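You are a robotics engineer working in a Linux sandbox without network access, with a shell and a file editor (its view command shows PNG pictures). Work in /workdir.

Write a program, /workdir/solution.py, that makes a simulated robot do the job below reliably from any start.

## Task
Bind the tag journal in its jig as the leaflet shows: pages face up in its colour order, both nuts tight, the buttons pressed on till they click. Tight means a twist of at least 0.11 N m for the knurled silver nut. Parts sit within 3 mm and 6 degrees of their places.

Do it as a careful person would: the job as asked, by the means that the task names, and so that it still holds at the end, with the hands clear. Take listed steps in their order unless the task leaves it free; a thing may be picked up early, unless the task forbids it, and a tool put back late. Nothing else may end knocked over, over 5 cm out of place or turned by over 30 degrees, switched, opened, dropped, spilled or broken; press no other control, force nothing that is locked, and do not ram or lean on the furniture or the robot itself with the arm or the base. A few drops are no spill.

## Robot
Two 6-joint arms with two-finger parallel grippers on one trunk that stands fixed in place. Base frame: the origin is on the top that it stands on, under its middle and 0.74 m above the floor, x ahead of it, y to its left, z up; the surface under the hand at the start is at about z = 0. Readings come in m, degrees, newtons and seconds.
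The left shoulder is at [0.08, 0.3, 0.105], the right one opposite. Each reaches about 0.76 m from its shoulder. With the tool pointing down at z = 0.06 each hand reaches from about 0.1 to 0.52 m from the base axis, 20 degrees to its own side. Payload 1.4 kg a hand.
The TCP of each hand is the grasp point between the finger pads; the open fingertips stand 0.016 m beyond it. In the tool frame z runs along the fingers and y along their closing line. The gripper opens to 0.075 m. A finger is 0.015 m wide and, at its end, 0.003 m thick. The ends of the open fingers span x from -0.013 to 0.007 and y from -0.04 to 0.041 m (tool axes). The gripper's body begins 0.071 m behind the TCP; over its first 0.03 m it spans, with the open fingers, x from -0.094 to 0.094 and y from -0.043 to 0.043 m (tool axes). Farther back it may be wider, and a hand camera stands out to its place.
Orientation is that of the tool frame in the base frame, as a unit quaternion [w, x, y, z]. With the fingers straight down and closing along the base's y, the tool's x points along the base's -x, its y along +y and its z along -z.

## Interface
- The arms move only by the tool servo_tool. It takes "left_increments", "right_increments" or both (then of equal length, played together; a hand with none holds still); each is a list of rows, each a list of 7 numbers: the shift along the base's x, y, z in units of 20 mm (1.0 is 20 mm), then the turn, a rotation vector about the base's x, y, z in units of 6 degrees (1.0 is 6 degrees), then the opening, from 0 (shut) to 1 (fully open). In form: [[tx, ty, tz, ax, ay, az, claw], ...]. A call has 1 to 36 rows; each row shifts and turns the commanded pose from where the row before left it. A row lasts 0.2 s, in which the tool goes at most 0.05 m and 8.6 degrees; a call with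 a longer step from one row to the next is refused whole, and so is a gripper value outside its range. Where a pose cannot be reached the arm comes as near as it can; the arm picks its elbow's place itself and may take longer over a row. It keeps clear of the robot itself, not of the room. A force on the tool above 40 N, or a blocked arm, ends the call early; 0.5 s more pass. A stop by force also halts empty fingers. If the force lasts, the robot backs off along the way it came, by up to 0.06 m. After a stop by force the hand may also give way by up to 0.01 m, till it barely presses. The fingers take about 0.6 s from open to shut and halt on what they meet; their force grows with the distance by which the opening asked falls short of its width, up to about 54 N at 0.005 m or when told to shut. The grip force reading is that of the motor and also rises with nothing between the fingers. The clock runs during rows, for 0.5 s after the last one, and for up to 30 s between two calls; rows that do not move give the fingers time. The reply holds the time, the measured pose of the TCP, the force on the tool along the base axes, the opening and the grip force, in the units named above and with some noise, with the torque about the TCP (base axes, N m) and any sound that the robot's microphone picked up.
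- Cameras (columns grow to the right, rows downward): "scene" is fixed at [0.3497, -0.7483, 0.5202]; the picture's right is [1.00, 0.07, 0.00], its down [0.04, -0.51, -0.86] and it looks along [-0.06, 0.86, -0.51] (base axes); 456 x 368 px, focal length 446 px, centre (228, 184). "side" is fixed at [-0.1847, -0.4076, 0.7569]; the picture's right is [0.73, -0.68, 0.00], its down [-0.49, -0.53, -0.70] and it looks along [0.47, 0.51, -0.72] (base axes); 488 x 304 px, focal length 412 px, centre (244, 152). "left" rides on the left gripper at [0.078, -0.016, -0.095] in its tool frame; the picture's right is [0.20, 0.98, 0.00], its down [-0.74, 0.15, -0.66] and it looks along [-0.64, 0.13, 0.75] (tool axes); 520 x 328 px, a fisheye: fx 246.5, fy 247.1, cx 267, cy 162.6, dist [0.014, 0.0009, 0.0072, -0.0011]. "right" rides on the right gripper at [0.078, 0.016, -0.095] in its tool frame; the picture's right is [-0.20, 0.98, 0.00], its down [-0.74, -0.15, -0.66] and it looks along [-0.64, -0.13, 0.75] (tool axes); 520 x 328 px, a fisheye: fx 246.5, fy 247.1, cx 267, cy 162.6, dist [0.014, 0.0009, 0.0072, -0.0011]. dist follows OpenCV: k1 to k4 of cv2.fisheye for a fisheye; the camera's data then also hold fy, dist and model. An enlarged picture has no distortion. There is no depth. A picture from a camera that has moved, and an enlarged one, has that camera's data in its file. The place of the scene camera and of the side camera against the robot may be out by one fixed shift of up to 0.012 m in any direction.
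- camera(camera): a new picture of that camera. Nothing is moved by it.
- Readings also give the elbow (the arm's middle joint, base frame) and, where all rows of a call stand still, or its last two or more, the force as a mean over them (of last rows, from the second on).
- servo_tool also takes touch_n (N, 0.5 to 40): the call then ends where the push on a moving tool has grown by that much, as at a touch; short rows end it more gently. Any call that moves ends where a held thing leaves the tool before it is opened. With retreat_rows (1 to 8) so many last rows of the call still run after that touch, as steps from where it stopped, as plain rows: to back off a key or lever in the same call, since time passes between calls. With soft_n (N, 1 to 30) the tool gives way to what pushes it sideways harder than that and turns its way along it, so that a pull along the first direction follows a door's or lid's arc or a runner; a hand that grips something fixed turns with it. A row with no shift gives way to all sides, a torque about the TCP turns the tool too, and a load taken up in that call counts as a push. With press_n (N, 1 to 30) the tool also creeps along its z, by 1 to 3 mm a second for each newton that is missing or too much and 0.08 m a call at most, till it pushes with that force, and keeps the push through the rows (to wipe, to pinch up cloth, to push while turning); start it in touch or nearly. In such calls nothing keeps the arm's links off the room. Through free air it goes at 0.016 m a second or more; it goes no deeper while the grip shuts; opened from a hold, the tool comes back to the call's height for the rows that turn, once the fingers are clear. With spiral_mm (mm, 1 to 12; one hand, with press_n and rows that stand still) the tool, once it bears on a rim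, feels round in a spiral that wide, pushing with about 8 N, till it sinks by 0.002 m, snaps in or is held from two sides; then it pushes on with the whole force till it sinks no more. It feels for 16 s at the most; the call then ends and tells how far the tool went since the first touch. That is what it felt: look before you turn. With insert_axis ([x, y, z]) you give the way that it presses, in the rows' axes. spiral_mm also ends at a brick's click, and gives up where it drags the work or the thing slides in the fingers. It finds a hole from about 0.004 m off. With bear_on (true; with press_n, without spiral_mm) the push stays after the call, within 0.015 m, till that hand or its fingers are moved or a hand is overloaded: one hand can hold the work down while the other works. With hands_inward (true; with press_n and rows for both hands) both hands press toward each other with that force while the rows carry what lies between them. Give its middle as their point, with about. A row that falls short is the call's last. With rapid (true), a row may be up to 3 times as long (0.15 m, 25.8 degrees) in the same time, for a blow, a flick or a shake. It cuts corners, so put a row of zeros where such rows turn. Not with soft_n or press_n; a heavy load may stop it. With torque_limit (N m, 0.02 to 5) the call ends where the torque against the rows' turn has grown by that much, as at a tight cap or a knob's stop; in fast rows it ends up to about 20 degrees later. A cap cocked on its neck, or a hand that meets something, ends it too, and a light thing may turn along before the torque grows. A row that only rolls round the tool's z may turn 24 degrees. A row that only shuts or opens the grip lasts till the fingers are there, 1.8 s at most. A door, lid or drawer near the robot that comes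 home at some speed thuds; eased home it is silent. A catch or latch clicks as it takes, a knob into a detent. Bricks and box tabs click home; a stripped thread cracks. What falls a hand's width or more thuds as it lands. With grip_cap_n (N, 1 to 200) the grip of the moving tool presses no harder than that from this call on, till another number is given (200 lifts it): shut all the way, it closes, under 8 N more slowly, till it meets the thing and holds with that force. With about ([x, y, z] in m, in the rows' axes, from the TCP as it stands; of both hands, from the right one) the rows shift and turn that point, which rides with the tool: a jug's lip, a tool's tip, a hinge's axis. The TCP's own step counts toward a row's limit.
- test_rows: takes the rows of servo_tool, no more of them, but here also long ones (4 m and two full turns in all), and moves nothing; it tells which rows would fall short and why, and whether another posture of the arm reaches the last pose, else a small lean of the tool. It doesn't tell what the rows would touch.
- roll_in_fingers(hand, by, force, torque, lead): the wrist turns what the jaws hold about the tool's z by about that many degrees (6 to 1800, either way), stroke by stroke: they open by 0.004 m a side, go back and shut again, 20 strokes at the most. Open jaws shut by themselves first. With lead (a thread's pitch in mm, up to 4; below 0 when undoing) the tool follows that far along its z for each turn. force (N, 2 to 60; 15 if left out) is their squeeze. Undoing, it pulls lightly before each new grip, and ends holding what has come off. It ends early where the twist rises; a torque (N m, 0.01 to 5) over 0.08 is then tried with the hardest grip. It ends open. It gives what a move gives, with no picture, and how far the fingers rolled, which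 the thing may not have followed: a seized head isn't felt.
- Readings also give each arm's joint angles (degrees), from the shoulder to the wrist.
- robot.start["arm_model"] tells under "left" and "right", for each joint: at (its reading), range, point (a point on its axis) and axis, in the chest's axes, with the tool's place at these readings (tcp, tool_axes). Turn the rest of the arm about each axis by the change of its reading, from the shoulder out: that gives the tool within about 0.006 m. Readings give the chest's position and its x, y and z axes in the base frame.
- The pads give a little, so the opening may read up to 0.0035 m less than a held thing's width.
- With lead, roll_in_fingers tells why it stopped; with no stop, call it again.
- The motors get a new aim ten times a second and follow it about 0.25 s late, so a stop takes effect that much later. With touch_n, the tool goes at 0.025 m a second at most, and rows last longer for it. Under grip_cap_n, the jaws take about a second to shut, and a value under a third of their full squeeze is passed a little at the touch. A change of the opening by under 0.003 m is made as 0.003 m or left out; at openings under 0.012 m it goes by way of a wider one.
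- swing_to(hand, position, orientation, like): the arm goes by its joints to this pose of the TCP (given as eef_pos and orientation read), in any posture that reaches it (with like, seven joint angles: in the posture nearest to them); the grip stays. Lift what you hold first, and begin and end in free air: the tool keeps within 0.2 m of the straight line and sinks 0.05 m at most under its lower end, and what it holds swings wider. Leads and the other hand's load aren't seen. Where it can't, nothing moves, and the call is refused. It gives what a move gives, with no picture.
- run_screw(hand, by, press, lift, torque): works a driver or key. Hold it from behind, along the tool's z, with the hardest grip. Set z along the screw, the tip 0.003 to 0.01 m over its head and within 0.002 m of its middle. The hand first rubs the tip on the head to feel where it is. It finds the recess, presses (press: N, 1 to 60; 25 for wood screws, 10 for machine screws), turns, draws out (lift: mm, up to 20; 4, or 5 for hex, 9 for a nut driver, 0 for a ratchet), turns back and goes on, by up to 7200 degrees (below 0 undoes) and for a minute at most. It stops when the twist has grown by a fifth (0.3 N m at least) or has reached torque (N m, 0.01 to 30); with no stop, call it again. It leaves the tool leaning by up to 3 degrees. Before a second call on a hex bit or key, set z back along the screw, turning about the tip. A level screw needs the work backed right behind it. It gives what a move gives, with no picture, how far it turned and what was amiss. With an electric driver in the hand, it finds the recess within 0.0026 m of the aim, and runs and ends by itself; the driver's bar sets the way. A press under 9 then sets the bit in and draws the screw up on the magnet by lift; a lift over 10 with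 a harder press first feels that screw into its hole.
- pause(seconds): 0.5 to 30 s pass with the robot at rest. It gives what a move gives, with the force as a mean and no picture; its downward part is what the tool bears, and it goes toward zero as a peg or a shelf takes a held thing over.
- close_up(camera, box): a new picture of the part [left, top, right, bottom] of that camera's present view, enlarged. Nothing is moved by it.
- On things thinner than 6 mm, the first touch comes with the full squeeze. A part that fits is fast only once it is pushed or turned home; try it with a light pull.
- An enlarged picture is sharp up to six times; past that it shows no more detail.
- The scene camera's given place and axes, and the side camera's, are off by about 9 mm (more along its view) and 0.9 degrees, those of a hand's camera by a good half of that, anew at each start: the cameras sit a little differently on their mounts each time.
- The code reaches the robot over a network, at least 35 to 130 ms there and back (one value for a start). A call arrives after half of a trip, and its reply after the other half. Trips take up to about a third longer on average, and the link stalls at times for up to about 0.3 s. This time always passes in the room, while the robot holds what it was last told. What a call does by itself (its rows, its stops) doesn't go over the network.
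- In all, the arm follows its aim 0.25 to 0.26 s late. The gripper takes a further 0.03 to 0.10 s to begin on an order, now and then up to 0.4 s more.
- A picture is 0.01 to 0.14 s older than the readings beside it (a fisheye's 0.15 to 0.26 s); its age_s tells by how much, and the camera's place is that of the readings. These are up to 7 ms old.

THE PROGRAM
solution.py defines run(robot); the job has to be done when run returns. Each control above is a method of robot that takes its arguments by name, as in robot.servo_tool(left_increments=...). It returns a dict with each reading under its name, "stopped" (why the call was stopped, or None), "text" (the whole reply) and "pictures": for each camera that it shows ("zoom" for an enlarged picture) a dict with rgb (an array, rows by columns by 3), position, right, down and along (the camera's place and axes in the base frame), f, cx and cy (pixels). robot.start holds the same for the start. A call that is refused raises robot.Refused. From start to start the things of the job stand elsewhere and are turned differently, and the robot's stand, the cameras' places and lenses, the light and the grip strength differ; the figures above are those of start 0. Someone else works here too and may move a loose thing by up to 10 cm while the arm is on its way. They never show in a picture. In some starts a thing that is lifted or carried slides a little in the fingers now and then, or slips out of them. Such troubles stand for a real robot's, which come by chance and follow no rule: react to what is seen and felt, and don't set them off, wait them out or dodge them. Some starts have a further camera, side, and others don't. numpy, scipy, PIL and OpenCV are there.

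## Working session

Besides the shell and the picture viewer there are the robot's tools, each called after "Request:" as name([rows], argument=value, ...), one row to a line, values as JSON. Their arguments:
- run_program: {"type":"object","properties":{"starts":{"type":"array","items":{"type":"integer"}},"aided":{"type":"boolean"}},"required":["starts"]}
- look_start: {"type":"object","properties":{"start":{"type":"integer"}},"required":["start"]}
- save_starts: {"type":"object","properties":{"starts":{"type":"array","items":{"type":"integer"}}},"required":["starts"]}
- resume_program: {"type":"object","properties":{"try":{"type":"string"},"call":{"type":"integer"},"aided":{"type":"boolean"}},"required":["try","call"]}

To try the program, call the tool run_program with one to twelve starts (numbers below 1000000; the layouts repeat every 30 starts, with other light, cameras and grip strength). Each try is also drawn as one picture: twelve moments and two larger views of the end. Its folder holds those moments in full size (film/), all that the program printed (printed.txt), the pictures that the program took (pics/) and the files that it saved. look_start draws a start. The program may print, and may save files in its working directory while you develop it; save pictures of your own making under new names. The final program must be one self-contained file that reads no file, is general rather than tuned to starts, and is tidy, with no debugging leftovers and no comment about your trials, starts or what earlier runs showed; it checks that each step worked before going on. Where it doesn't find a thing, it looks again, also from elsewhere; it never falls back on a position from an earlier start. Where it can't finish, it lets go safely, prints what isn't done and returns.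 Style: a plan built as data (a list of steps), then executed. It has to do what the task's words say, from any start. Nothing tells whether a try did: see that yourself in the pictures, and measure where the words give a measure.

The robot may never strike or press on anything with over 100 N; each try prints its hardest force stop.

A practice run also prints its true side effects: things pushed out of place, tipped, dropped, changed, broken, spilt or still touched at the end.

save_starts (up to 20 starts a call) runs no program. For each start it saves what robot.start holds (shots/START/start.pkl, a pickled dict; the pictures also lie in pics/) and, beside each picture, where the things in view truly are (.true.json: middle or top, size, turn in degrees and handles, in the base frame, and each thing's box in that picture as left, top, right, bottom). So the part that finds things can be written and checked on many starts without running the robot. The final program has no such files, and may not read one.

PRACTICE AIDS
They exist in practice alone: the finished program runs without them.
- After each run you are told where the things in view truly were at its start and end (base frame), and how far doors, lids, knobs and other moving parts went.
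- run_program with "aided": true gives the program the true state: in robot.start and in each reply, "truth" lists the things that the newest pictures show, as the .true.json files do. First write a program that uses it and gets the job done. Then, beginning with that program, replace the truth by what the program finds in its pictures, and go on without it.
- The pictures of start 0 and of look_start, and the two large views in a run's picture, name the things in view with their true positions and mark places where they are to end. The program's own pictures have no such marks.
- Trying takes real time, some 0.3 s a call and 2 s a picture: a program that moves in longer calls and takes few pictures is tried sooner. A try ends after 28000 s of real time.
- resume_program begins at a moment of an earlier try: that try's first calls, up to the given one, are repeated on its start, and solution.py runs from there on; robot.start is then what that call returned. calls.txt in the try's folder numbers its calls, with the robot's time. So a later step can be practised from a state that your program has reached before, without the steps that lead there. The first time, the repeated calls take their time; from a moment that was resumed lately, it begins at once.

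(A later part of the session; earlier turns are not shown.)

```bash
cd /workdir && cat src/c_vision.py src/d_belief.py
```

```text
# ---------------------------------------------------------------- fitting shapes to pictures

def sampled(image, pixels):
    """The image's values at any array of pixel positions."""
    flat = np.clip(pixels, -9, 9999).astype(np.float32).reshape(-1, pixels.shape[-2], 2)
    return cv2.remap(image, flat, None, cv2.INTER_LINEAR).reshape(pixels.shape[:-1] + image.shape[2:])


def toned(rgb):
    """A smoothed picture in which dark edges count about as much as bright ones."""
    return cv2.GaussianBlur(20 * np.sqrt(rgb.astype(np.float32) + 15), (0, 0), 0.8)


def edge_field(image, faint=5.0):
    """For each pixel the edge's strength (0 to 1) as a vector of twice its angle."""
    gx, gy = cv2.Sobel(image, -1, 1, 0, scale=1 / 8), cv2.Sobel(image, -1, 0, 1, scale=1 / 8)
    xx, yy, xy = (gx * gx).sum(2), (gy * gy).sum(2), (gx * gy).sum(2)
    return np.dstack([xx - yy, 2 * xy]) / (xx + yy + faint ** 2)[..., None]


def doubled(normals):
    return np.stack([normals[..., 0] ** 2 - normals[..., 1] ** 2, 2 * normals[..., 0] * normals[..., 1]], -1)


def spread(shift, angle):
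    """A pose's covariance from its standard deviations (one or three each)."""
    return np.diag(np.r_[np.broadcast_to(shift, 3), np.broadcast_to(angle, 3)] ** 2)


def carried(offset):
    """Turns a pose's step into the step of a frame fixed to it at that offset (outer axes)."""
    matrix = np.eye(6)
    matrix[:3, 3:] = np.cross(offset, np.eye(3))
    return matrix


def rotated(rotation):
    return np.kron(np.eye(2), rotation)


Sighting = namedtuple("Sighting", "pose information pull quality share")


class View:
    """A picture with the place of its camera and the solids that may stand in the way."""

    def __init__(self, picture, camera, blockers):
        self.picture, self.camera, self.blockers = picture, camera, blockers
        self.eye = camera[:3, 3]

    def project(self, points):
        return self.picture.project(apply(inverse(self.camera), points))

    def sees(self, points):
        clear = self.picture.shows(self.project(points), 3)
        for shape, T in self.blockers:
            clear &= ~shape.hides(apply(inverse(T), points), apply(inverse(T), self.eye), 0.7 * MM)
        return clear

    def colour(self, points):
        points = points[self.sees(points)]
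        return np.median(sampled(self.picture.rgb, self.project(points)), axis=0) if len(points) > 3 else None

    def _trace(self, samples, T):
        """Pixels and normals of the samples, and how the pixels move with a step of the pose."""
        points = apply(T, samples[:, :3])
        pixels = self.project(points)
        slope = np.stack([self.project(points + axis * 1e-5) - pixels for axis in np.eye(3)], -1) / 1e-5
        along = unit(np.einsum("nij,nj->ni", slope, samples[:, 3:6] @ T[:3, :3].T) + 1e-9)
        motion = np.concatenate([slope, np.cross((points - T[:3, 3])[:, None], slope)], -1)
        return pixels, np.c_[-along[:, 1], along[:, 0]], motion

    def _visible(self, shape, T):
        samples = shape.edges(apply(inverse(T), self.eye))
        clear = self.sees(apply(T, samples[:, :3]))
        return samples[clear], samples[clear, 7].sum() / max(samples[:, 7].sum(), 1)

    def _search(self, samples, T, covariance):
        """The best pose on a grid along the three ways in which the doubt moves the edges most."""
        samples = samples[::1 + len(samples) // 130]
        pixels, normals, motion = self._trace(samples, T)
        root = np.linalg.cholesky(covariance + 1e-14 * np.eye(6))
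        across = np.einsum("ni,nij->nj", normals, motion) @ root
        _, sizes, ways = np.linalg.svd(across / np.sqrt(len(across)), full_matrices=False)
        pitch = max(1.0, sizes[0] / 10, np.prod(sizes[:2]) ** (1 / 2) / 8, np.prod(sizes[:3]) ** (1 / 3) / 3.2)
        counts = (3 * sizes[:3] / pitch).astype(int)
        grid = np.array(list(itertools.product(*[range(-n, n + 1) for n in counts]))) * pitch / sizes[:3]
        grid = grid[np.linalg.norm(grid, axis=1) < 3.3]
        shifts = np.einsum("nij,kj->kni", motion, grid @ ways[:3] @ root.T)
        field = cv2.GaussianBlur(self.picture.field, (0, 0), pitch)
        weights = doubled(normals) * (0.4 + 0.6 * samples[:, 7:])
        scores = (sampled(field, pixels + shifts) * weights).sum((1, 2)) * (1 - 0.015 * (grid ** 2).sum(1))
        return nudged(T, grid[scores.argmax()] @ ways[:3] @ root.T), min(8.0, max(1.5 * pitch, 1.5 * sizes[3], 2.0))

    def _nearest_edges(self, pixels, normals, reach):
        """Offset, strength (0 to 1) and sign of the likeliest edge along each normal."""
        offsets = np.arange(-int(2.5 * reach + 2), int(2.5 * reach + 2) + 0.1, 0.5)
        line = pixels[:, None] + normals[:, None] * offsets[:, None]
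        along = np.c_[normals[:, 1], -normals[:, 0]][:, None]
        lanes = np.array([sampled(self.picture.toned, line + along * k) for k in (-1, 0, 1)])
        change = (lanes[:, :, 2:] - lanes[:, :, :-2]).mean(0)
        size = np.linalg.norm(change, axis=2)
        skew = np.linalg.norm(lanes[2] - lanes[0], axis=2)[:, 2:-2] / 2
        before, here, after, offsets = size[:, :-2], size[:, 1:-1], size[:, 2:], offsets[2:-2]
        faint = np.maximum(4.0, 0.3 * size.max(1, keepdims=True))
        strength = ((here >= before) & (here > after)) * here ** 2 / (here ** 2 + faint ** 2 + 6 * skew ** 2)
        best = np.arange(len(pixels)), (strength * np.exp(-0.5 * (offsets / reach) ** 2)).argmax(1)
        fine = 0.25 * (before - after)[best] / np.minimum((before - 2 * here + after)[best], -1e-6)
        return offsets[best[1]] + np.clip(fine, -0.5, 0.5), strength[best], np.tanh(change[:, 1:-1][best].sum(1) / 30)

    def fit(self, shape, start, covariance):
        """Lays the shape's edges on the picture's, near the start pose. None if too little is in view."""
        samples, share = self._visible(shape, start)
        if samples[:, 7].sum() < 12:
            return None
        T, reach = self._search(samples, start, covariance)
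        prior = np.linalg.inv(covariance + 1e-14 * np.eye(6))
        for stage in (0, 0, 1, 1, 2, 2, 3, 3, 3):
            if stage != 2:
                samples, share = self._visible(shape, T)
            if samples[:, 7].sum() < 12:
                return None
            pixels, normals, motion = self._trace(samples, T)
            scale = np.median(np.linalg.norm(motion[:, :, :3], axis=(1, 2))) * MM / np.sqrt(2)
            close = max(0.9, 0.25 * scale)
            width = close * max(reach / close, 1) ** (1 - stage / 3)
            offsets, strength, sign = self._nearest_edges(pixels, normals, width)
            slopes = np.einsum("ni,nij->nj", normals, motion)
            facing = (np.cross(samples[:, 3:6], EZ) * (apply(inverse(T), self.eye) - samples[:, :3])).sum(1) > 0
            wall = np.abs(slopes[:, :3] @ T[:3, 2] * samples[:, 6]) * facing
            blur = np.hypot(0.7 * width, 0.6 * wall * (wall < 4))
            weights = strength * (0.3 + 0.7 * samples[:, 7]) / (1 + (offsets / blur) ** 2) ** 2 / (1.5 * blur) ** 2
            system = np.c_[slopes, sign, np.ones(len(sign))]
            normal = system.T @ (system * weights[:, None]) + np.diag([0] * 6 + [0.3 ** -2, (0.15 * close) ** -2])
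            biases = np.c_[np.eye(6), -normal[:6, 6:] @ np.linalg.inv(normal[6:, 6:])]
            information, pull = biases @ normal[:, :6], biases @ system.T @ (weights * offsets)
            boost = (width / close) ** 2
            step = np.linalg.solve(boost * information + prior, boost * pull - prior @ between(start, T))
            T = nudged(T, step)
        matched = (np.abs(offsets) < 1.7 * blur) * np.minimum(strength / 0.5, 1)
        return Sighting(T, information, pull - information @ step, np.average(matched, weights=samples[:, 7]), share)

    def from_above(self, height, half=0.32):
        """The edge field of the picture as it falls on a level plane, in 2 mm cells, and their corner."""
        corner = self.eye[:2] + 0.08 * unit(self.camera[:2, 2]) - half
        steps = (np.arange(int(2 * half / MM)) - 0.5) * MM
        points = np.dstack(np.meshgrid(corner[0] + steps, corner[1] + steps, [height]))
        field = edge_field(sampled(self.picture.toned, self.project(points)))
        coarse = points[2::4, 2::4]
        clear = self.sees(coarse.reshape(-1, 3)).reshape(coarse.shape[:2]).astype(np.float32)
        field = cv2.resize(field, None, fx=0.5, fy=0.5, interpolation=cv2.INTER_AREA)
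        return field * cv2.erode(cv2.resize(clear, field.shape[:2]), np.ones((3, 3)))[..., None], corner

    def flat_candidates(self, kind, level):
        """Level poses at which the picture has edges like those of the kind's top, the best first."""
        field, corner = self.from_above(level + kind.height)
        spectrum = fft.fft2(cv2.GaussianBlur(field, (0, 0), 0.9).view(np.complex64)[..., 0])
        samples = kind.shape.samples[kind.shape.samples[:, 7] > 0]
        middle = kind.shape.middle * (1, 1, 0)
        best, yaws = np.zeros(spectrum.shape), np.zeros(spectrum.shape)
        for yaw in np.arange(0, 360 / kind.shape.symmetry, 5 * kind.shape.symmetry) * DEG:
            rotation = turn(EZ * yaw)
            cells = np.round((samples[:, :3] - middle) @ rotation.T / (2 * MM)).astype(int)
            stencil = np.zeros(spectrum.shape, np.complex64)
            np.add.at(stencil, (cells[:, 1], cells[:, 0]), -doubled(samples[:, 3:6] @ rotation.T) @ (1, 1j))
            score = fft.ifft2(spectrum * fft.fft2(stencil).conj()).real / len(samples)
            yaws[score > best], best = yaw, np.maximum(best, score)
        return [flat_pose(*(corner + 2 * MM * np.array([column, row])), level, yaws[row, column]) @ pose(-middle)
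                for row, column in peaks(best, 9, 0.14)[:12]]

    def small_candidates(self, height):
        """Places with edges in all directions within a small patch, the most marked first."""
        field, corner = self.from_above(height)
        strength = np.linalg.norm(field, axis=2)
        mixed = (cv2.GaussianBlur(strength ** 2, (0, 0), 3)
                 - np.linalg.norm(cv2.GaussianBlur(field * strength[..., None], (0, 0), 3), axis=2))
        return [np.r_[corner + 2 * MM * np.array([column, row]), height] for row, column in peaks(mixed, 11, 0.3)]


def peaks(scores, apart, least):
    found = np.argwhere((scores == ndimage.maximum_filter(scores, apart)) & (scores > least))
    return sorted(map(tuple, found), key=lambda cell: -scores[cell])


# ---------------------------------------------------------------- what is known, and how well

class Belief:
    """One Kalman filter over the errors of both arms' geometry and of all things' poses.

    Each owner has a block of the state and a method correct(step). A linear function of the
    state is given as its slopes: a list of (owner, matrix).
    """

    def __init__(self):
        self.covariance = np.zeros((0, 0))
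        self.blocks = {}

    def renew(self, owner, covariance, kept=0.0):
        """Keeps only that share of the owner's error, and adds a fresh one."""
        if owner not in self.blocks:
            self.blocks[owner] = len(self.covariance) + np.arange(len(covariance))
            self.covariance = np.pad(self.covariance, (0, len(covariance)))
        block = self.blocks[owner]
        self.covariance[:, block] *= kept
        self.covariance.T[:, block] *= kept
        self.covariance[np.ix_(block, block)] += covariance

    def recast(self, owner, slopes):
        """The owner's error is from now on this function of the state."""
        change = np.eye(len(self.covariance))
        change[self.blocks[owner]] = self._matrix(slopes)
        self.covariance = change @ self.covariance @ change.T

    def drop(self, owner):
        block = self.blocks.pop(owner)
        self.covariance = np.delete(np.delete(self.covariance, block, 0), block, 1)
        self.blocks = {other: rows - len(block) * (rows > block[0]) for other, rows in self.blocks.items()}

    def _matrix(self, slopes):
        matrix = np.zeros((len(slopes[0][1]), len(self.covariance)))
        for owner, slope in slopes:
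            matrix[:, self.blocks[owner]] += slope
        return matrix

    def doubt(self, slopes):
        matrix = self._matrix(slopes)
        return matrix @ self.covariance @ matrix.T

    def surprise(self, slopes, residual, noise):
        return residual @ np.linalg.solve(self.doubt(slopes) + noise, residual)

    def learn(self, slopes, residual, noise):
        matrix = self._matrix(slopes)
        gain = np.linalg.solve(self.doubt(slopes) + noise, matrix @ self.covariance).T
        rest = np.eye(len(gain)) - gain @ matrix
        self.covariance = rest @ self.covariance @ rest.T + gain @ noise @ gain.T
        for owner, block in self.blocks.items():
            owner.correct(gain[block] @ residual)


def through(matrix, slopes):
    return [(owner, matrix @ slope) for owner, slope in slopes]


class Geometry:
    """Where an arm's tool and camera truly are, given the pose that its motors report."""

    OFFSET, PLAY, SAG, FOOT, MOUNT = (slice(6 * i, 6 * i + 6) for i in range(5))
    PLAY_SIZE = np.array([0.05, 0.07, 0.08, 0.12, 0.12, 0.12]) * DEG

    def __init__(self, chain, belief, read, camera):
        self.chain, self.belief = chain, belief
        self.offset, self.play = np.zeros(6), np.zeros(6)
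        self.sag = np.array([0, 0.04, 0.1, 0.45, 0.3, 0]) * DEG
        self.foot = pose(chain.points[0])
        self.drawn_mount = self.mount = inverse(read) @ camera
        self.read, self.joints = read, chain.joints_for(read)
        lens = rotated(self.mount[:3, :3])
        belief.renew(self, block_diag(
            np.diag(np.array([0.7, 0.7, 1, 1.6, 1.8, 1.8]) * DEG) ** 2,
            np.diag(self.PLAY_SIZE) ** 2,
            np.diag(np.array([0, 0.1, 0.2, 0.4, 0.4, 0]) * DEG) ** 2,
            spread(4 * MM, 0.7 * DEG),
            lens @ spread(np.array([3.5, 3.5, 7]) * MM, 0.4 * DEG) @ lens.T))

    def correct(self, step):
        self.offset += step[self.OFFSET]
        self.play += step[self.PLAY]
        self.sag += step[self.SAG]
        self.foot = nudged(self.foot, step[self.FOOT])
        self.mount = nudged(self.mount, step[self.MOUNT])

    def follow(self, read):
        """Takes a new reading. The farther the joints have gone, the less is known of their play."""
        joints = self.chain.joints_for(read)
        kept = np.ones(30)
        kept[self.PLAY] = np.exp(-np.linalg.norm(joints - self.joints) / (25 * DEG))
        self.play *= kept[self.PLAY]
        self.belief.renew(self, np.diag((1 - kept ** 2) * np.tile(self.PLAY_SIZE, 5) ** 2), kept)
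        self.read, self.joints = read, joints

    def _true(self, joints):
        loads = self.chain.forward(joints)[2]
        T, slopes, _ = self.chain.forward(joints + self.offset + self.play + self.sag * loads)
        T = self.foot @ shifted(T, -self.chain.points[0])
        return T, np.hstack([slopes, slopes, slopes * loads, carried(T[:3, 3] - self.foot[:3, 3]), np.zeros((6, 6))])

    @property
    def tool(self):
        return self._true(self.joints)[0]

    @property
    def camera(self):
        return self.tool @ self.mount

    def slopes(self, place):
        """Of the pose of something that the tool carries at this place."""
        tool, matrix = self._true(self.joints)
        return [(self, carried(place - tool[:3, 3]) @ matrix)]

    def camera_slopes(self, place):
        """Of the pose of something that is fixed to the camera at this place."""
        tool, matrix = self.tool, np.zeros((6, 30))
        matrix[:, self.MOUNT] = carried(place - (tool @ self.mount)[:3, 3]) @ rotated(tool[:3, :3])
        return self.slopes(place) + [(self, matrix)]

    def reading_for(self, goal, rounds=3):
        """The pose that the motors report when the tool truly is at the goal."""
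        read = goal
        for _ in range(rounds):
            read = nudged(read, between(self._true(self.chain.joints_for(read))[0], goal))
        return read
```

```bash
cd /workdir && cat src/e_arm.py src/g_reach.py
```

```text
# ---------------------------------------------------------------- one arm

FULL_OPENING, HARDEST_GRIP = 75 * MM, 200
FINGERTIPS, PAD = np.array([(-4.8, 0, 16), (7, 0, 16)]) * MM, np.array([1, 0, 13.5]) * MM
CLEAR_HEIGHT = 82 * MM                          # of the lowest point of a hand and its load, on the way
ROW_UNITS = np.array([20 * MM] * 3 + [6 * DEG] * 3)
FAST, SLOW, CREEP = 28 * MM, 6 * MM, 1 * MM     # way per row


def line(a, b, spacing, turning=8.4 * DEG):
    """Evenly spaced poses after a, up to b."""
    step = between(a, b)
    count = int(np.ceil(max(np.linalg.norm(step[:3]) / spacing, np.linalg.norm(step[3:]) / turning, 1)))
    return [nudged(a, step * k / count) for k in range(1, count + 1)]


class Arm:
    """One arm with its gripper and camera. Goals are true poses of the tool."""

    def __init__(self, robot, side, belief):
        self.robot, self.side, self.sense = robot, side, 1 if side == "left" else -1
        self.chain = Chain(robot.start["arm_model"][side], np.array(robot.start["chest position"]))
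        self.body, self.balls = body_shape(self.sense), hand_balls(self.sense)
        self.lens = Picture(robot.start["pictures"][side])
        self.reply, self.clicks = robot.start, 0
        self.claw, self.span, self.held = 1.0, 0.0, None
        self.aim, self.drift = self._reported(), np.zeros(6)
        self.geometry = Geometry(self.chain, belief, self.aim, self.lens.read)

    # -------- sensing

    def reading(self, name):
        return self.reply[f"{self.side}_{name}"]

    def _reported(self):
        return pose(self.reading("eef_pos"), Rotation.from_quat(np.roll(self.reading("orientation"), -1)).as_matrix())

    @property
    def tool(self):
        return self.geometry.tool

    @property
    def thrust(self):
        """The upward force on the tool."""
        return self.reply.get(f"{self.side}_mean force", self.reading("force"))[2]

    @property
    def twist(self):
        """The torque on the tool about the vertical."""
        return self.reading("moment")[2]

    def grips(self, thing):
        """Whether the fingers have closed squarely on the thing."""
        return -4.5 * MM < self.span - thing.kind.width < 3 * MM

    @property
    def lost_hold(self):
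        return self.held and self.reading("opening") < 0.55 * self.span

    def _ask(self, control, **arguments):
        try:
            reply = control(**arguments)
        except self.robot.Refused as refusal:
            raise Trouble(f"the robot refused: {refusal}") from refusal
        self.clicks += any(sound in str(reply.get("heard")) for sound in ("snap", "click"))
        return reply

    def picture(self, box=None):
        """A new picture from the hand's camera, or of a box in its view."""
        if box:
            picture = Picture(self._ask(self.robot.close_up, camera=self.side, box=box)["pictures"]["zoom"])
        else:
            picture = Picture(self._ask(self.robot.camera, camera=self.side)["pictures"][self.side])
        self.geometry.follow(picture.read @ inverse(self.geometry.drawn_mount))
        self.drift = between(self._reported(), self.geometry.read)
        return picture

    # -------- reach

    def _room(self, read):
        """About how far the hand is from the robot's body."""
        return (self.body.distance(apply(read, self.balls[:, :3])) - self.balls[:, 3]).min()

    def _leeway(self, read):
        """How far the arm is from its joints' ends and from the robot's body; a millimetre counts as a degree."""
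        return min(self.chain.slack(read), (self._room(read) / MM + 6) * DEG)

    def clears_body(self, goal):
        """Whether the robot lets the hand go to the goal and a little beyond; it is asked where that is in doubt."""
        if self._room(goal) > 40 * MM:
            return True
        way = self._way(raised(goal, 50 * MM))
        end = self.geometry.reading_for(goal)
        round_it = [shifted(end, axis * 6 * MM) for axis in (EZ, EX, EY, -EX, -EY, -EZ)]
        rows = self._rows(way[::-1][::1 + len(way) // 8][::-1] + round_it)
        return "robot's body" not in self._ask(self.robot.test_rows, **rows)["text"]

    def slack(self, goal):
        rough = self._leeway(goal)
        return self._leeway(self.geometry.reading_for(goal, rounds=1)) if -10 * DEG < rough < 40 * DEG else rough

    def easy_heading(self, place):
        """The heading with which the hand's roll is in the middle of its range at that place."""
        x, y, _ = self.chain.points[0] - place
        return np.arctan2(y, x)

    def _eased(self, read):
        """The pose, leant as little as is needed to keep within the arm's leeway."""
        axis = unit(np.cross(EZ, read[:3, 3] - self.chain.points[0]))
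        leant = (nudged(read, np.r_[0, 0, 0, axis * angle * DEG]) for angle in sorted(range(-50, 51, 2), key=abs))
        return next((T for T in leant if self._leeway(T) > 2 * DEG), read)

    def lowest(self, T):
        """The height of the lowest point of the fingers and of what they hold, with the tool at T."""
        load = [apply(self.held.local, self.held.shape.corners)] if self.held else []
        return apply(T, np.vstack([FINGERTIPS] + load))[:, 2].min()

    def above(self, T, height):
        return raised(T, max(0.0, height - self.lowest(T)))

    # -------- moving

    def _rows(self, path):
        steps = (between(a, b) / ROW_UNITS for a, b in zip([self.aim] + path, path))
        return {f"{self.side}_increments": [step.tolist() + [self.claw] for step in steps]}

    def _servo(self, path, **options):
        """Commands these poses, one a row. Tells whether nothing ended that early."""
        for first in range(0, len(path), 36):
            part = path[first:first + 36]
            self.reply = self._ask(self.robot.servo_tool, **self._rows(part), **options)
            self.geometry.follow(nudged(self._reported(), self.drift))
            cut_short = bool(self.reply["stopped"]) or "out of reach" in self.reply["text"]
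            self.aim = self.geometry.read if cut_short else part[-1]
            if self.lost_hold:
                raise Trouble(f"the {self.held.name} slipped out of the fingers")
            if cut_short:
                return False
        return True

    def follow(self, goals, speed=SLOW, **options):
        """Goes through the goals, whatever it touches, and comes to rest."""
        path = [self.aim]
        for goal in goals:
            path += line(path[-1], self.geometry.reading_for(goal), speed)
        return self._servo(path[1:] + path[-1:] * 2, **options)

    def _allow_for_lag(self):
        """Half of what the arm stays off its command in free air is made up for in the next move."""
        self.aim = nudged(self.aim, between(self.aim, self.geometry.read) / 2)

    def glide(self, *goals, speed=SLOW):
        """Goes through the goals in free air."""
        self.follow(goals, speed)
        self._allow_for_lag()

    def push(self, over, step):
        """Goes or presses down by a short step, steering back over that pose."""
        way = 0.6 * between(self.tool, over)
        way[2] = -step
        path = line(self.aim, nudged(self.aim, way), CREEP)
        self._servo(path + path[-1:] * 2)

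    def _way(self, goal):
        """The path up, across above everything, and down to the goal or the nearest lean that reaches it."""
        up, over = (self.geometry.reading_for(self.above(T, CLEAR_HEIGHT)) for T in (self.tool, goal))
        start, finish = (self.chain.joints_for(self._eased(T)) for T in (up, over))
        across = [self.above(self.chain.forward(joints)[0], min(self.lowest(up), self.lowest(over)))
                  for joints in np.linspace(start, finish, 2 + int(np.abs(finish - start).max() / (6 * DEG)))]
        end, path = self.geometry.reading_for(goal), [self.aim]
        for T in line(self.aim, up, FAST / 2) + across + [over] + line(over, end, FAST / 2) + [end] * 2:
            path += line(path[-1], self._eased(T), FAST)
        return path[1:]

    def travel(self, goal):
        for allowed in (6, 9, 14):
            if self._servo(self._way(goal)) and within(self.aim, self.geometry.read, allowed * MM, 0.7 * allowed * DEG):
                self._allow_for_lag()
                return
            self._servo([self.aim] * 3)
            self.aim = self.geometry.read
        raise Trouble(f"the {self.side} arm did not get where it was to go")

    def open(self, width=FULL_OPENING):
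        claw = float(min(width / FULL_OPENING, 1.0))
        if claw != self.claw:
            self.claw = claw
            self._servo([self.aim] * 3)

    def grip(self, force):
        self.claw = 0.0
        self._servo([self.aim] * 5, grip_cap_n=force)
        self.span = self.reading("opening")


# ---------------------------------------------------------------- choosing arm and grasp

# start: the tool's pose on the thing where it lies; rest: where it goes for a while if not to its seat
Route = namedtuple("Route", "cost arm start opening rest", defaults=[None] * 4)
NO_ROUTE = Route(np.inf)
DETOUR_COST, MISHAP_COST = 45, 20
HEADINGS = np.arange(0, 360, 15) * DEG
LEANS = np.array(sorted(range(-48, 49, 8), key=abs)) * DEG


def symmetries(kind):
    """The moves that leave a part looking as it did."""
    count = kind.shape.symmetry or 24
    turns = [flat_pose(0, 0, 0, 2 * np.pi * k / count) for k in range(count)]
    return turns + [T @ swung(kind.shape.middle, EY * np.pi) for T in turns if kind is NUT]


def grasps(thing, T):
    """(cost, the tool's pose in the thing's frame) for the ways to hold a thing at T so that it can be fitted."""
    found = []
    for lean in np.arange(-50, 51, 5) * DEG if thing.round else np.arange(-20, 36, 5) * DEG:
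        if thing.round:
            pad = thing.shape.middle + EZ * min(abs(lean) / (30 * DEG), 1) * 2 * MM
            found.append((0, pose(pad, hand_down(np.arctan2(T[2, 1], T[2, 0]), lean)) @ pose(-PAD)))
            continue
        below = ((0 if thing.kind is BAR else 1.5) + 3 * abs(lean) if T[2, 3] > JIG_TOP else 1) * MM
        for heading, offset in itertools.product((0, np.pi), (0,) if thing.small else (0, 12, 25, 50)):
            rotation = hand_down(heading, lean)
            x, z = -offset * MM - rotation[0] @ PAD, -below - (FINGERTIPS @ rotation[2]).min()
            found.append((offset + 5 * (heading == 0), pose((x, 0, z), rotation)))
    return found


def slant(T):
    """The angle, in degrees, between the tool and straight down."""
    return np.arccos(np.clip(-T[2, 2], -1, 1)) / DEG


def tilt(kind, axis):
    """The angle, in degrees, by which a part with that axis is from lying right."""
    return np.arccos(np.clip(abs(axis[2]) if kind in REVERSIBLE else axis[2], -1, 1)) / DEG


def tilt_cost(kind, axis):
    """Of letting a small part go like that: it falls flat, or comes to stand on its rim, or lies face down."""
    return np.interp(tilt(kind, axis), (0, 35, 50, 75, 90, 105, 125), (0, 70, 220, 190, 160, 190, 400))


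def skew(thing, closing):
    """The angle, in degrees, by which fingers that close along that line are from lying flat on a small part."""
    shares = np.abs(closing @ thing.pose[:3, :3])
    return np.arccos(min(1, max(shares.max(), np.hypot(*shares[:2]) * thing.round))) / DEG


@lru_cache
def hand_points(*openings):
    """Points on the hand with each of the openings (mm), and the room that is wanted round each point."""
    shapes = [fingers_shape(opening * MM) for opening in openings]
    points = np.vstack([shape.samples[::2, :3] for shape in shapes] + [shape.corners for shape in shapes]
                       + [np.array(block((50, 100), (-45, 0, 45), [-71])) * MM])
    return points, 3 * MM + 0.25 * (16 * MM - points[:, 2])


def clearance(points, solids):
    return np.min([shape.distance(apply(inverse(T), points)) for shape, T in solids], axis=0)


class Planner:
    """Weighs the ways to pick a thing up and set it down, by reach, lean and room for the hand."""

    def __init__(self, bench):
        self.bench, self.mishaps = bench, []

    def _obstacles(self, subject):
        jig = self.bench.jig
        return ([(LEAFLET, jig.pose), (POSTS, jig.pose)] + self.bench.stands
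                + [(thing.shape, thing.pose) for thing in self.bench.things if thing is not subject])

    def _cost(self, arm, T, thing, width, spare, lift):
        """Of having the hand round the thing at T, and that much higher. Infinite where it cannot be."""
        steepest, least_slack = (50, 2.5) if thing.holder else (42, 6)
        if slant(T) > steepest or (slack := min(arm.slack(T), arm.slack(raised(T, lift))) / DEG) < least_slack:
            return np.inf
        points, room = hand_points(round(width / MM), round((width + spare) / MM))
        solids = self._obstacles(thing) + [(TABLE, np.eye(4)), (BOARD, self.bench.jig.pose)]
        crowding = (1 - clearance(apply(raised(T, 4 * MM), points), solids) / room).clip(0).max()
        strain = 0.5 * max(0, 25 - slack) + max(0, 10 - slack)
        return slant(T) + strain + 80 * crowding ** 2 if crowding < 1.1 else np.inf

    # -------- setting down

    def placing(self, arm, thing, grasp, seat, lift):
        """The cost and the thing's pose for the easiest way to bring it to the seat with that grasp."""
        best = np.inf, None
        for symmetry in symmetries(thing.kind):
            cost = self._cost(arm, seat @ symmetry @ grasp, thing, thing.kind.width, 10 * MM, lift)
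            if cost < best[0]:
                best = cost, seat @ symmetry
        return best

    def letting_go(self, arm, rest):
        """The pose at which the arm best lets its load go on a rest, or None. A small part may lie anyhow."""
        thing, best = arm.held, (np.inf, None)
        grasp = inverse(thing.local)
        if not thing.small:
            return self.placing(arm, thing, grasp, rest, 30 * MM)[1]
        for lean, heading in itertools.product(LEANS, HEADINGS):
            T = pose(rest[:3, 3], hand_down(heading, lean) @ thing.local[:3, :3]) @ pose(-thing.shape.middle)
            T = raised(T, rest[2, 3] - arm.lowest(T @ grasp))
            cost = tilt_cost(thing.kind, T[:3, 2]) + 20 * abs(T[:3, 1] @ rest[:3, 0]) * (not thing.round)
            if cost + abs(lean) / DEG < best[0]:
                cost += self._cost(arm, T @ grasp, thing, arm.span, 10 * MM, 30 * MM)
                best = min(best, (cost, T), key=lambda entry: entry[0])
        return best[1]

    def rests(self, thing):
        """Poses at which the thing can be set down for a while, the best for both arms first."""
        bench = self.bench
        if not thing.small:
            others = [other for other in bench.things if other is not thing]
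            vacant = [T for shape, T in bench.stands if shape.symmetry == 1
                      and all(other.gap(apply(T, thing.kind.face)).min() > 15 * MM for other in others)]
            return sorted(vacant, key=lambda T: np.linalg.norm(T[:2, 3]))
        found, solids = [], self._obstacles(thing)
        for x, y in itertools.product(np.arange(0.13, 0.42, 0.02), np.arange(-0.24, 0.25, 0.03)):
            around = np.c_[np.vstack([ring(x, y, 30 * MM, 12), (x, y)]), np.zeros(13)]
            on_board = clearance(around, [(BOARD, bench.jig.pose)]) < 0
            if on_board.all() == on_board.any() and bench.arms[0].body.distance(around[-1]) > 80 * MM:
                place = np.array([x, y, BOARD_TOP if on_board.all() else TABLE_TOP])
                room = min(clearance(place + EZ * 2 * MM, solids), 32 * MM + thing.kind.width / 2)
                found.append((np.hypot(x - 0.25, y) - 10 * room, pose(place, bench.jig.pose[:3, :3])))
        return [T for _, T in sorted(found, key=lambda entry: entry[0])[:6]]

    # -------- picking up

    def _bettered(self, best, known, arm, thing, starts, width):
        """The best route so far, or a better one that begins with the tool at one of the starts."""
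        for (narrow, spare), start in itertools.product(((0, 18 * MM), (8, 8 * MM)), starts):
            if known + narrow + slant(start) < best.cost - 0.5:
                cost = known + narrow + self._cost(arm, start, thing, width, spare, 30 * MM)
                cost += sum(price for mishap, price in self.mishaps if within(start, mishap, 15 * MM, 14 * DEG))
                best = min(best, Route(cost, arm, start, width + spare), key=lambda route: route.cost)
        return best

    def _route(self, thing, T, seat, lift):
        """The easiest way for one arm to bring the thing from the pose T to the seat."""
        best = NO_ROUTE
        for extra, grasp in sorted(grasps(thing, T), key=lambda entry: entry[0] + 2 * slant(entry[1])):
            starts = [T @ symmetry @ grasp for symmetry in symmetries(thing.kind)]
            for arm in self.bench.arms:
                if extra + min(map(slant, starts)) + 1.5 * slant(grasp) < best.cost:
                    known = extra + 1.5 * self.placing(arm, thing, grasp, seat, lift)[0]
                    best = self._bettered(best, known, arm, thing, starts, thing.kind.width)
        return best

    def _rough_route(self, thing):
        """The easiest way to take a small part anyhow, so that it can be laid down as flat as may be."""
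        best, (x, y, _) = NO_ROUTE, thing.pose[:3, 2 if thing.round else 1]
        for lean, heading in itertools.product(LEANS, HEADINGS + np.arctan2(y, x)):
            start = pose(thing.middle, hand_down(heading, lean)) @ pose(-PAD)
            width, axis = np.ptp(thing.corners @ start[:3, 1]), thing.pose[:3, 2] @ start[:3, :3]
            known = 1.5 * skew(thing, start[:3, 1])
            known += min(abs(last) / DEG + tilt_cost(thing.kind, hand_down(0, last) @ axis) for last in LEANS)
            for arm in self.bench.arms if 8 * MM < width < 60 * MM else []:
                best = self._bettered(best, known, arm, thing, [start], width)
        return best

    def _easiest(self, thing, seat, lift):
        direct = self._route(thing, thing.pose, seat, lift)
        rests = self.rests(thing) if direct.cost > DETOUR_COST else []
        rested = tilt(thing.kind, thing.pose[:3, 2]) < 20 and any(within(T, thing.pose, 20 * MM, np.inf) for T in rests)
        if not rests or rested and direct.arm:
            return direct
        rough = thing.small and self._rough_route(thing)
        for rest in rests:
            first = rough or self._route(thing, thing.pose, rest, 30 * MM)
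            if DETOUR_COST + first.cost < direct.cost:
                if DETOUR_COST + first.cost + self._route(thing, rest, seat, lift).cost < direct.cost:
                    return first._replace(rest=rest)
        return direct

    def way(self, thing, seat, lift):
        """The route that the thing takes next, with the other arm out of its way."""
        for _ in range(30):
            route = self._easiest(thing, seat, lift)
            if not route.arm:
                break
            self.bench.make_way_for(route.arm)
            if route.arm.clears_body(route.start):
                return route
            self.mishaps.append((route.start, np.inf))
        self.bench.forget(thing)
        raise Trouble(f"no arm can bring the {thing.name} from where it lies")
```

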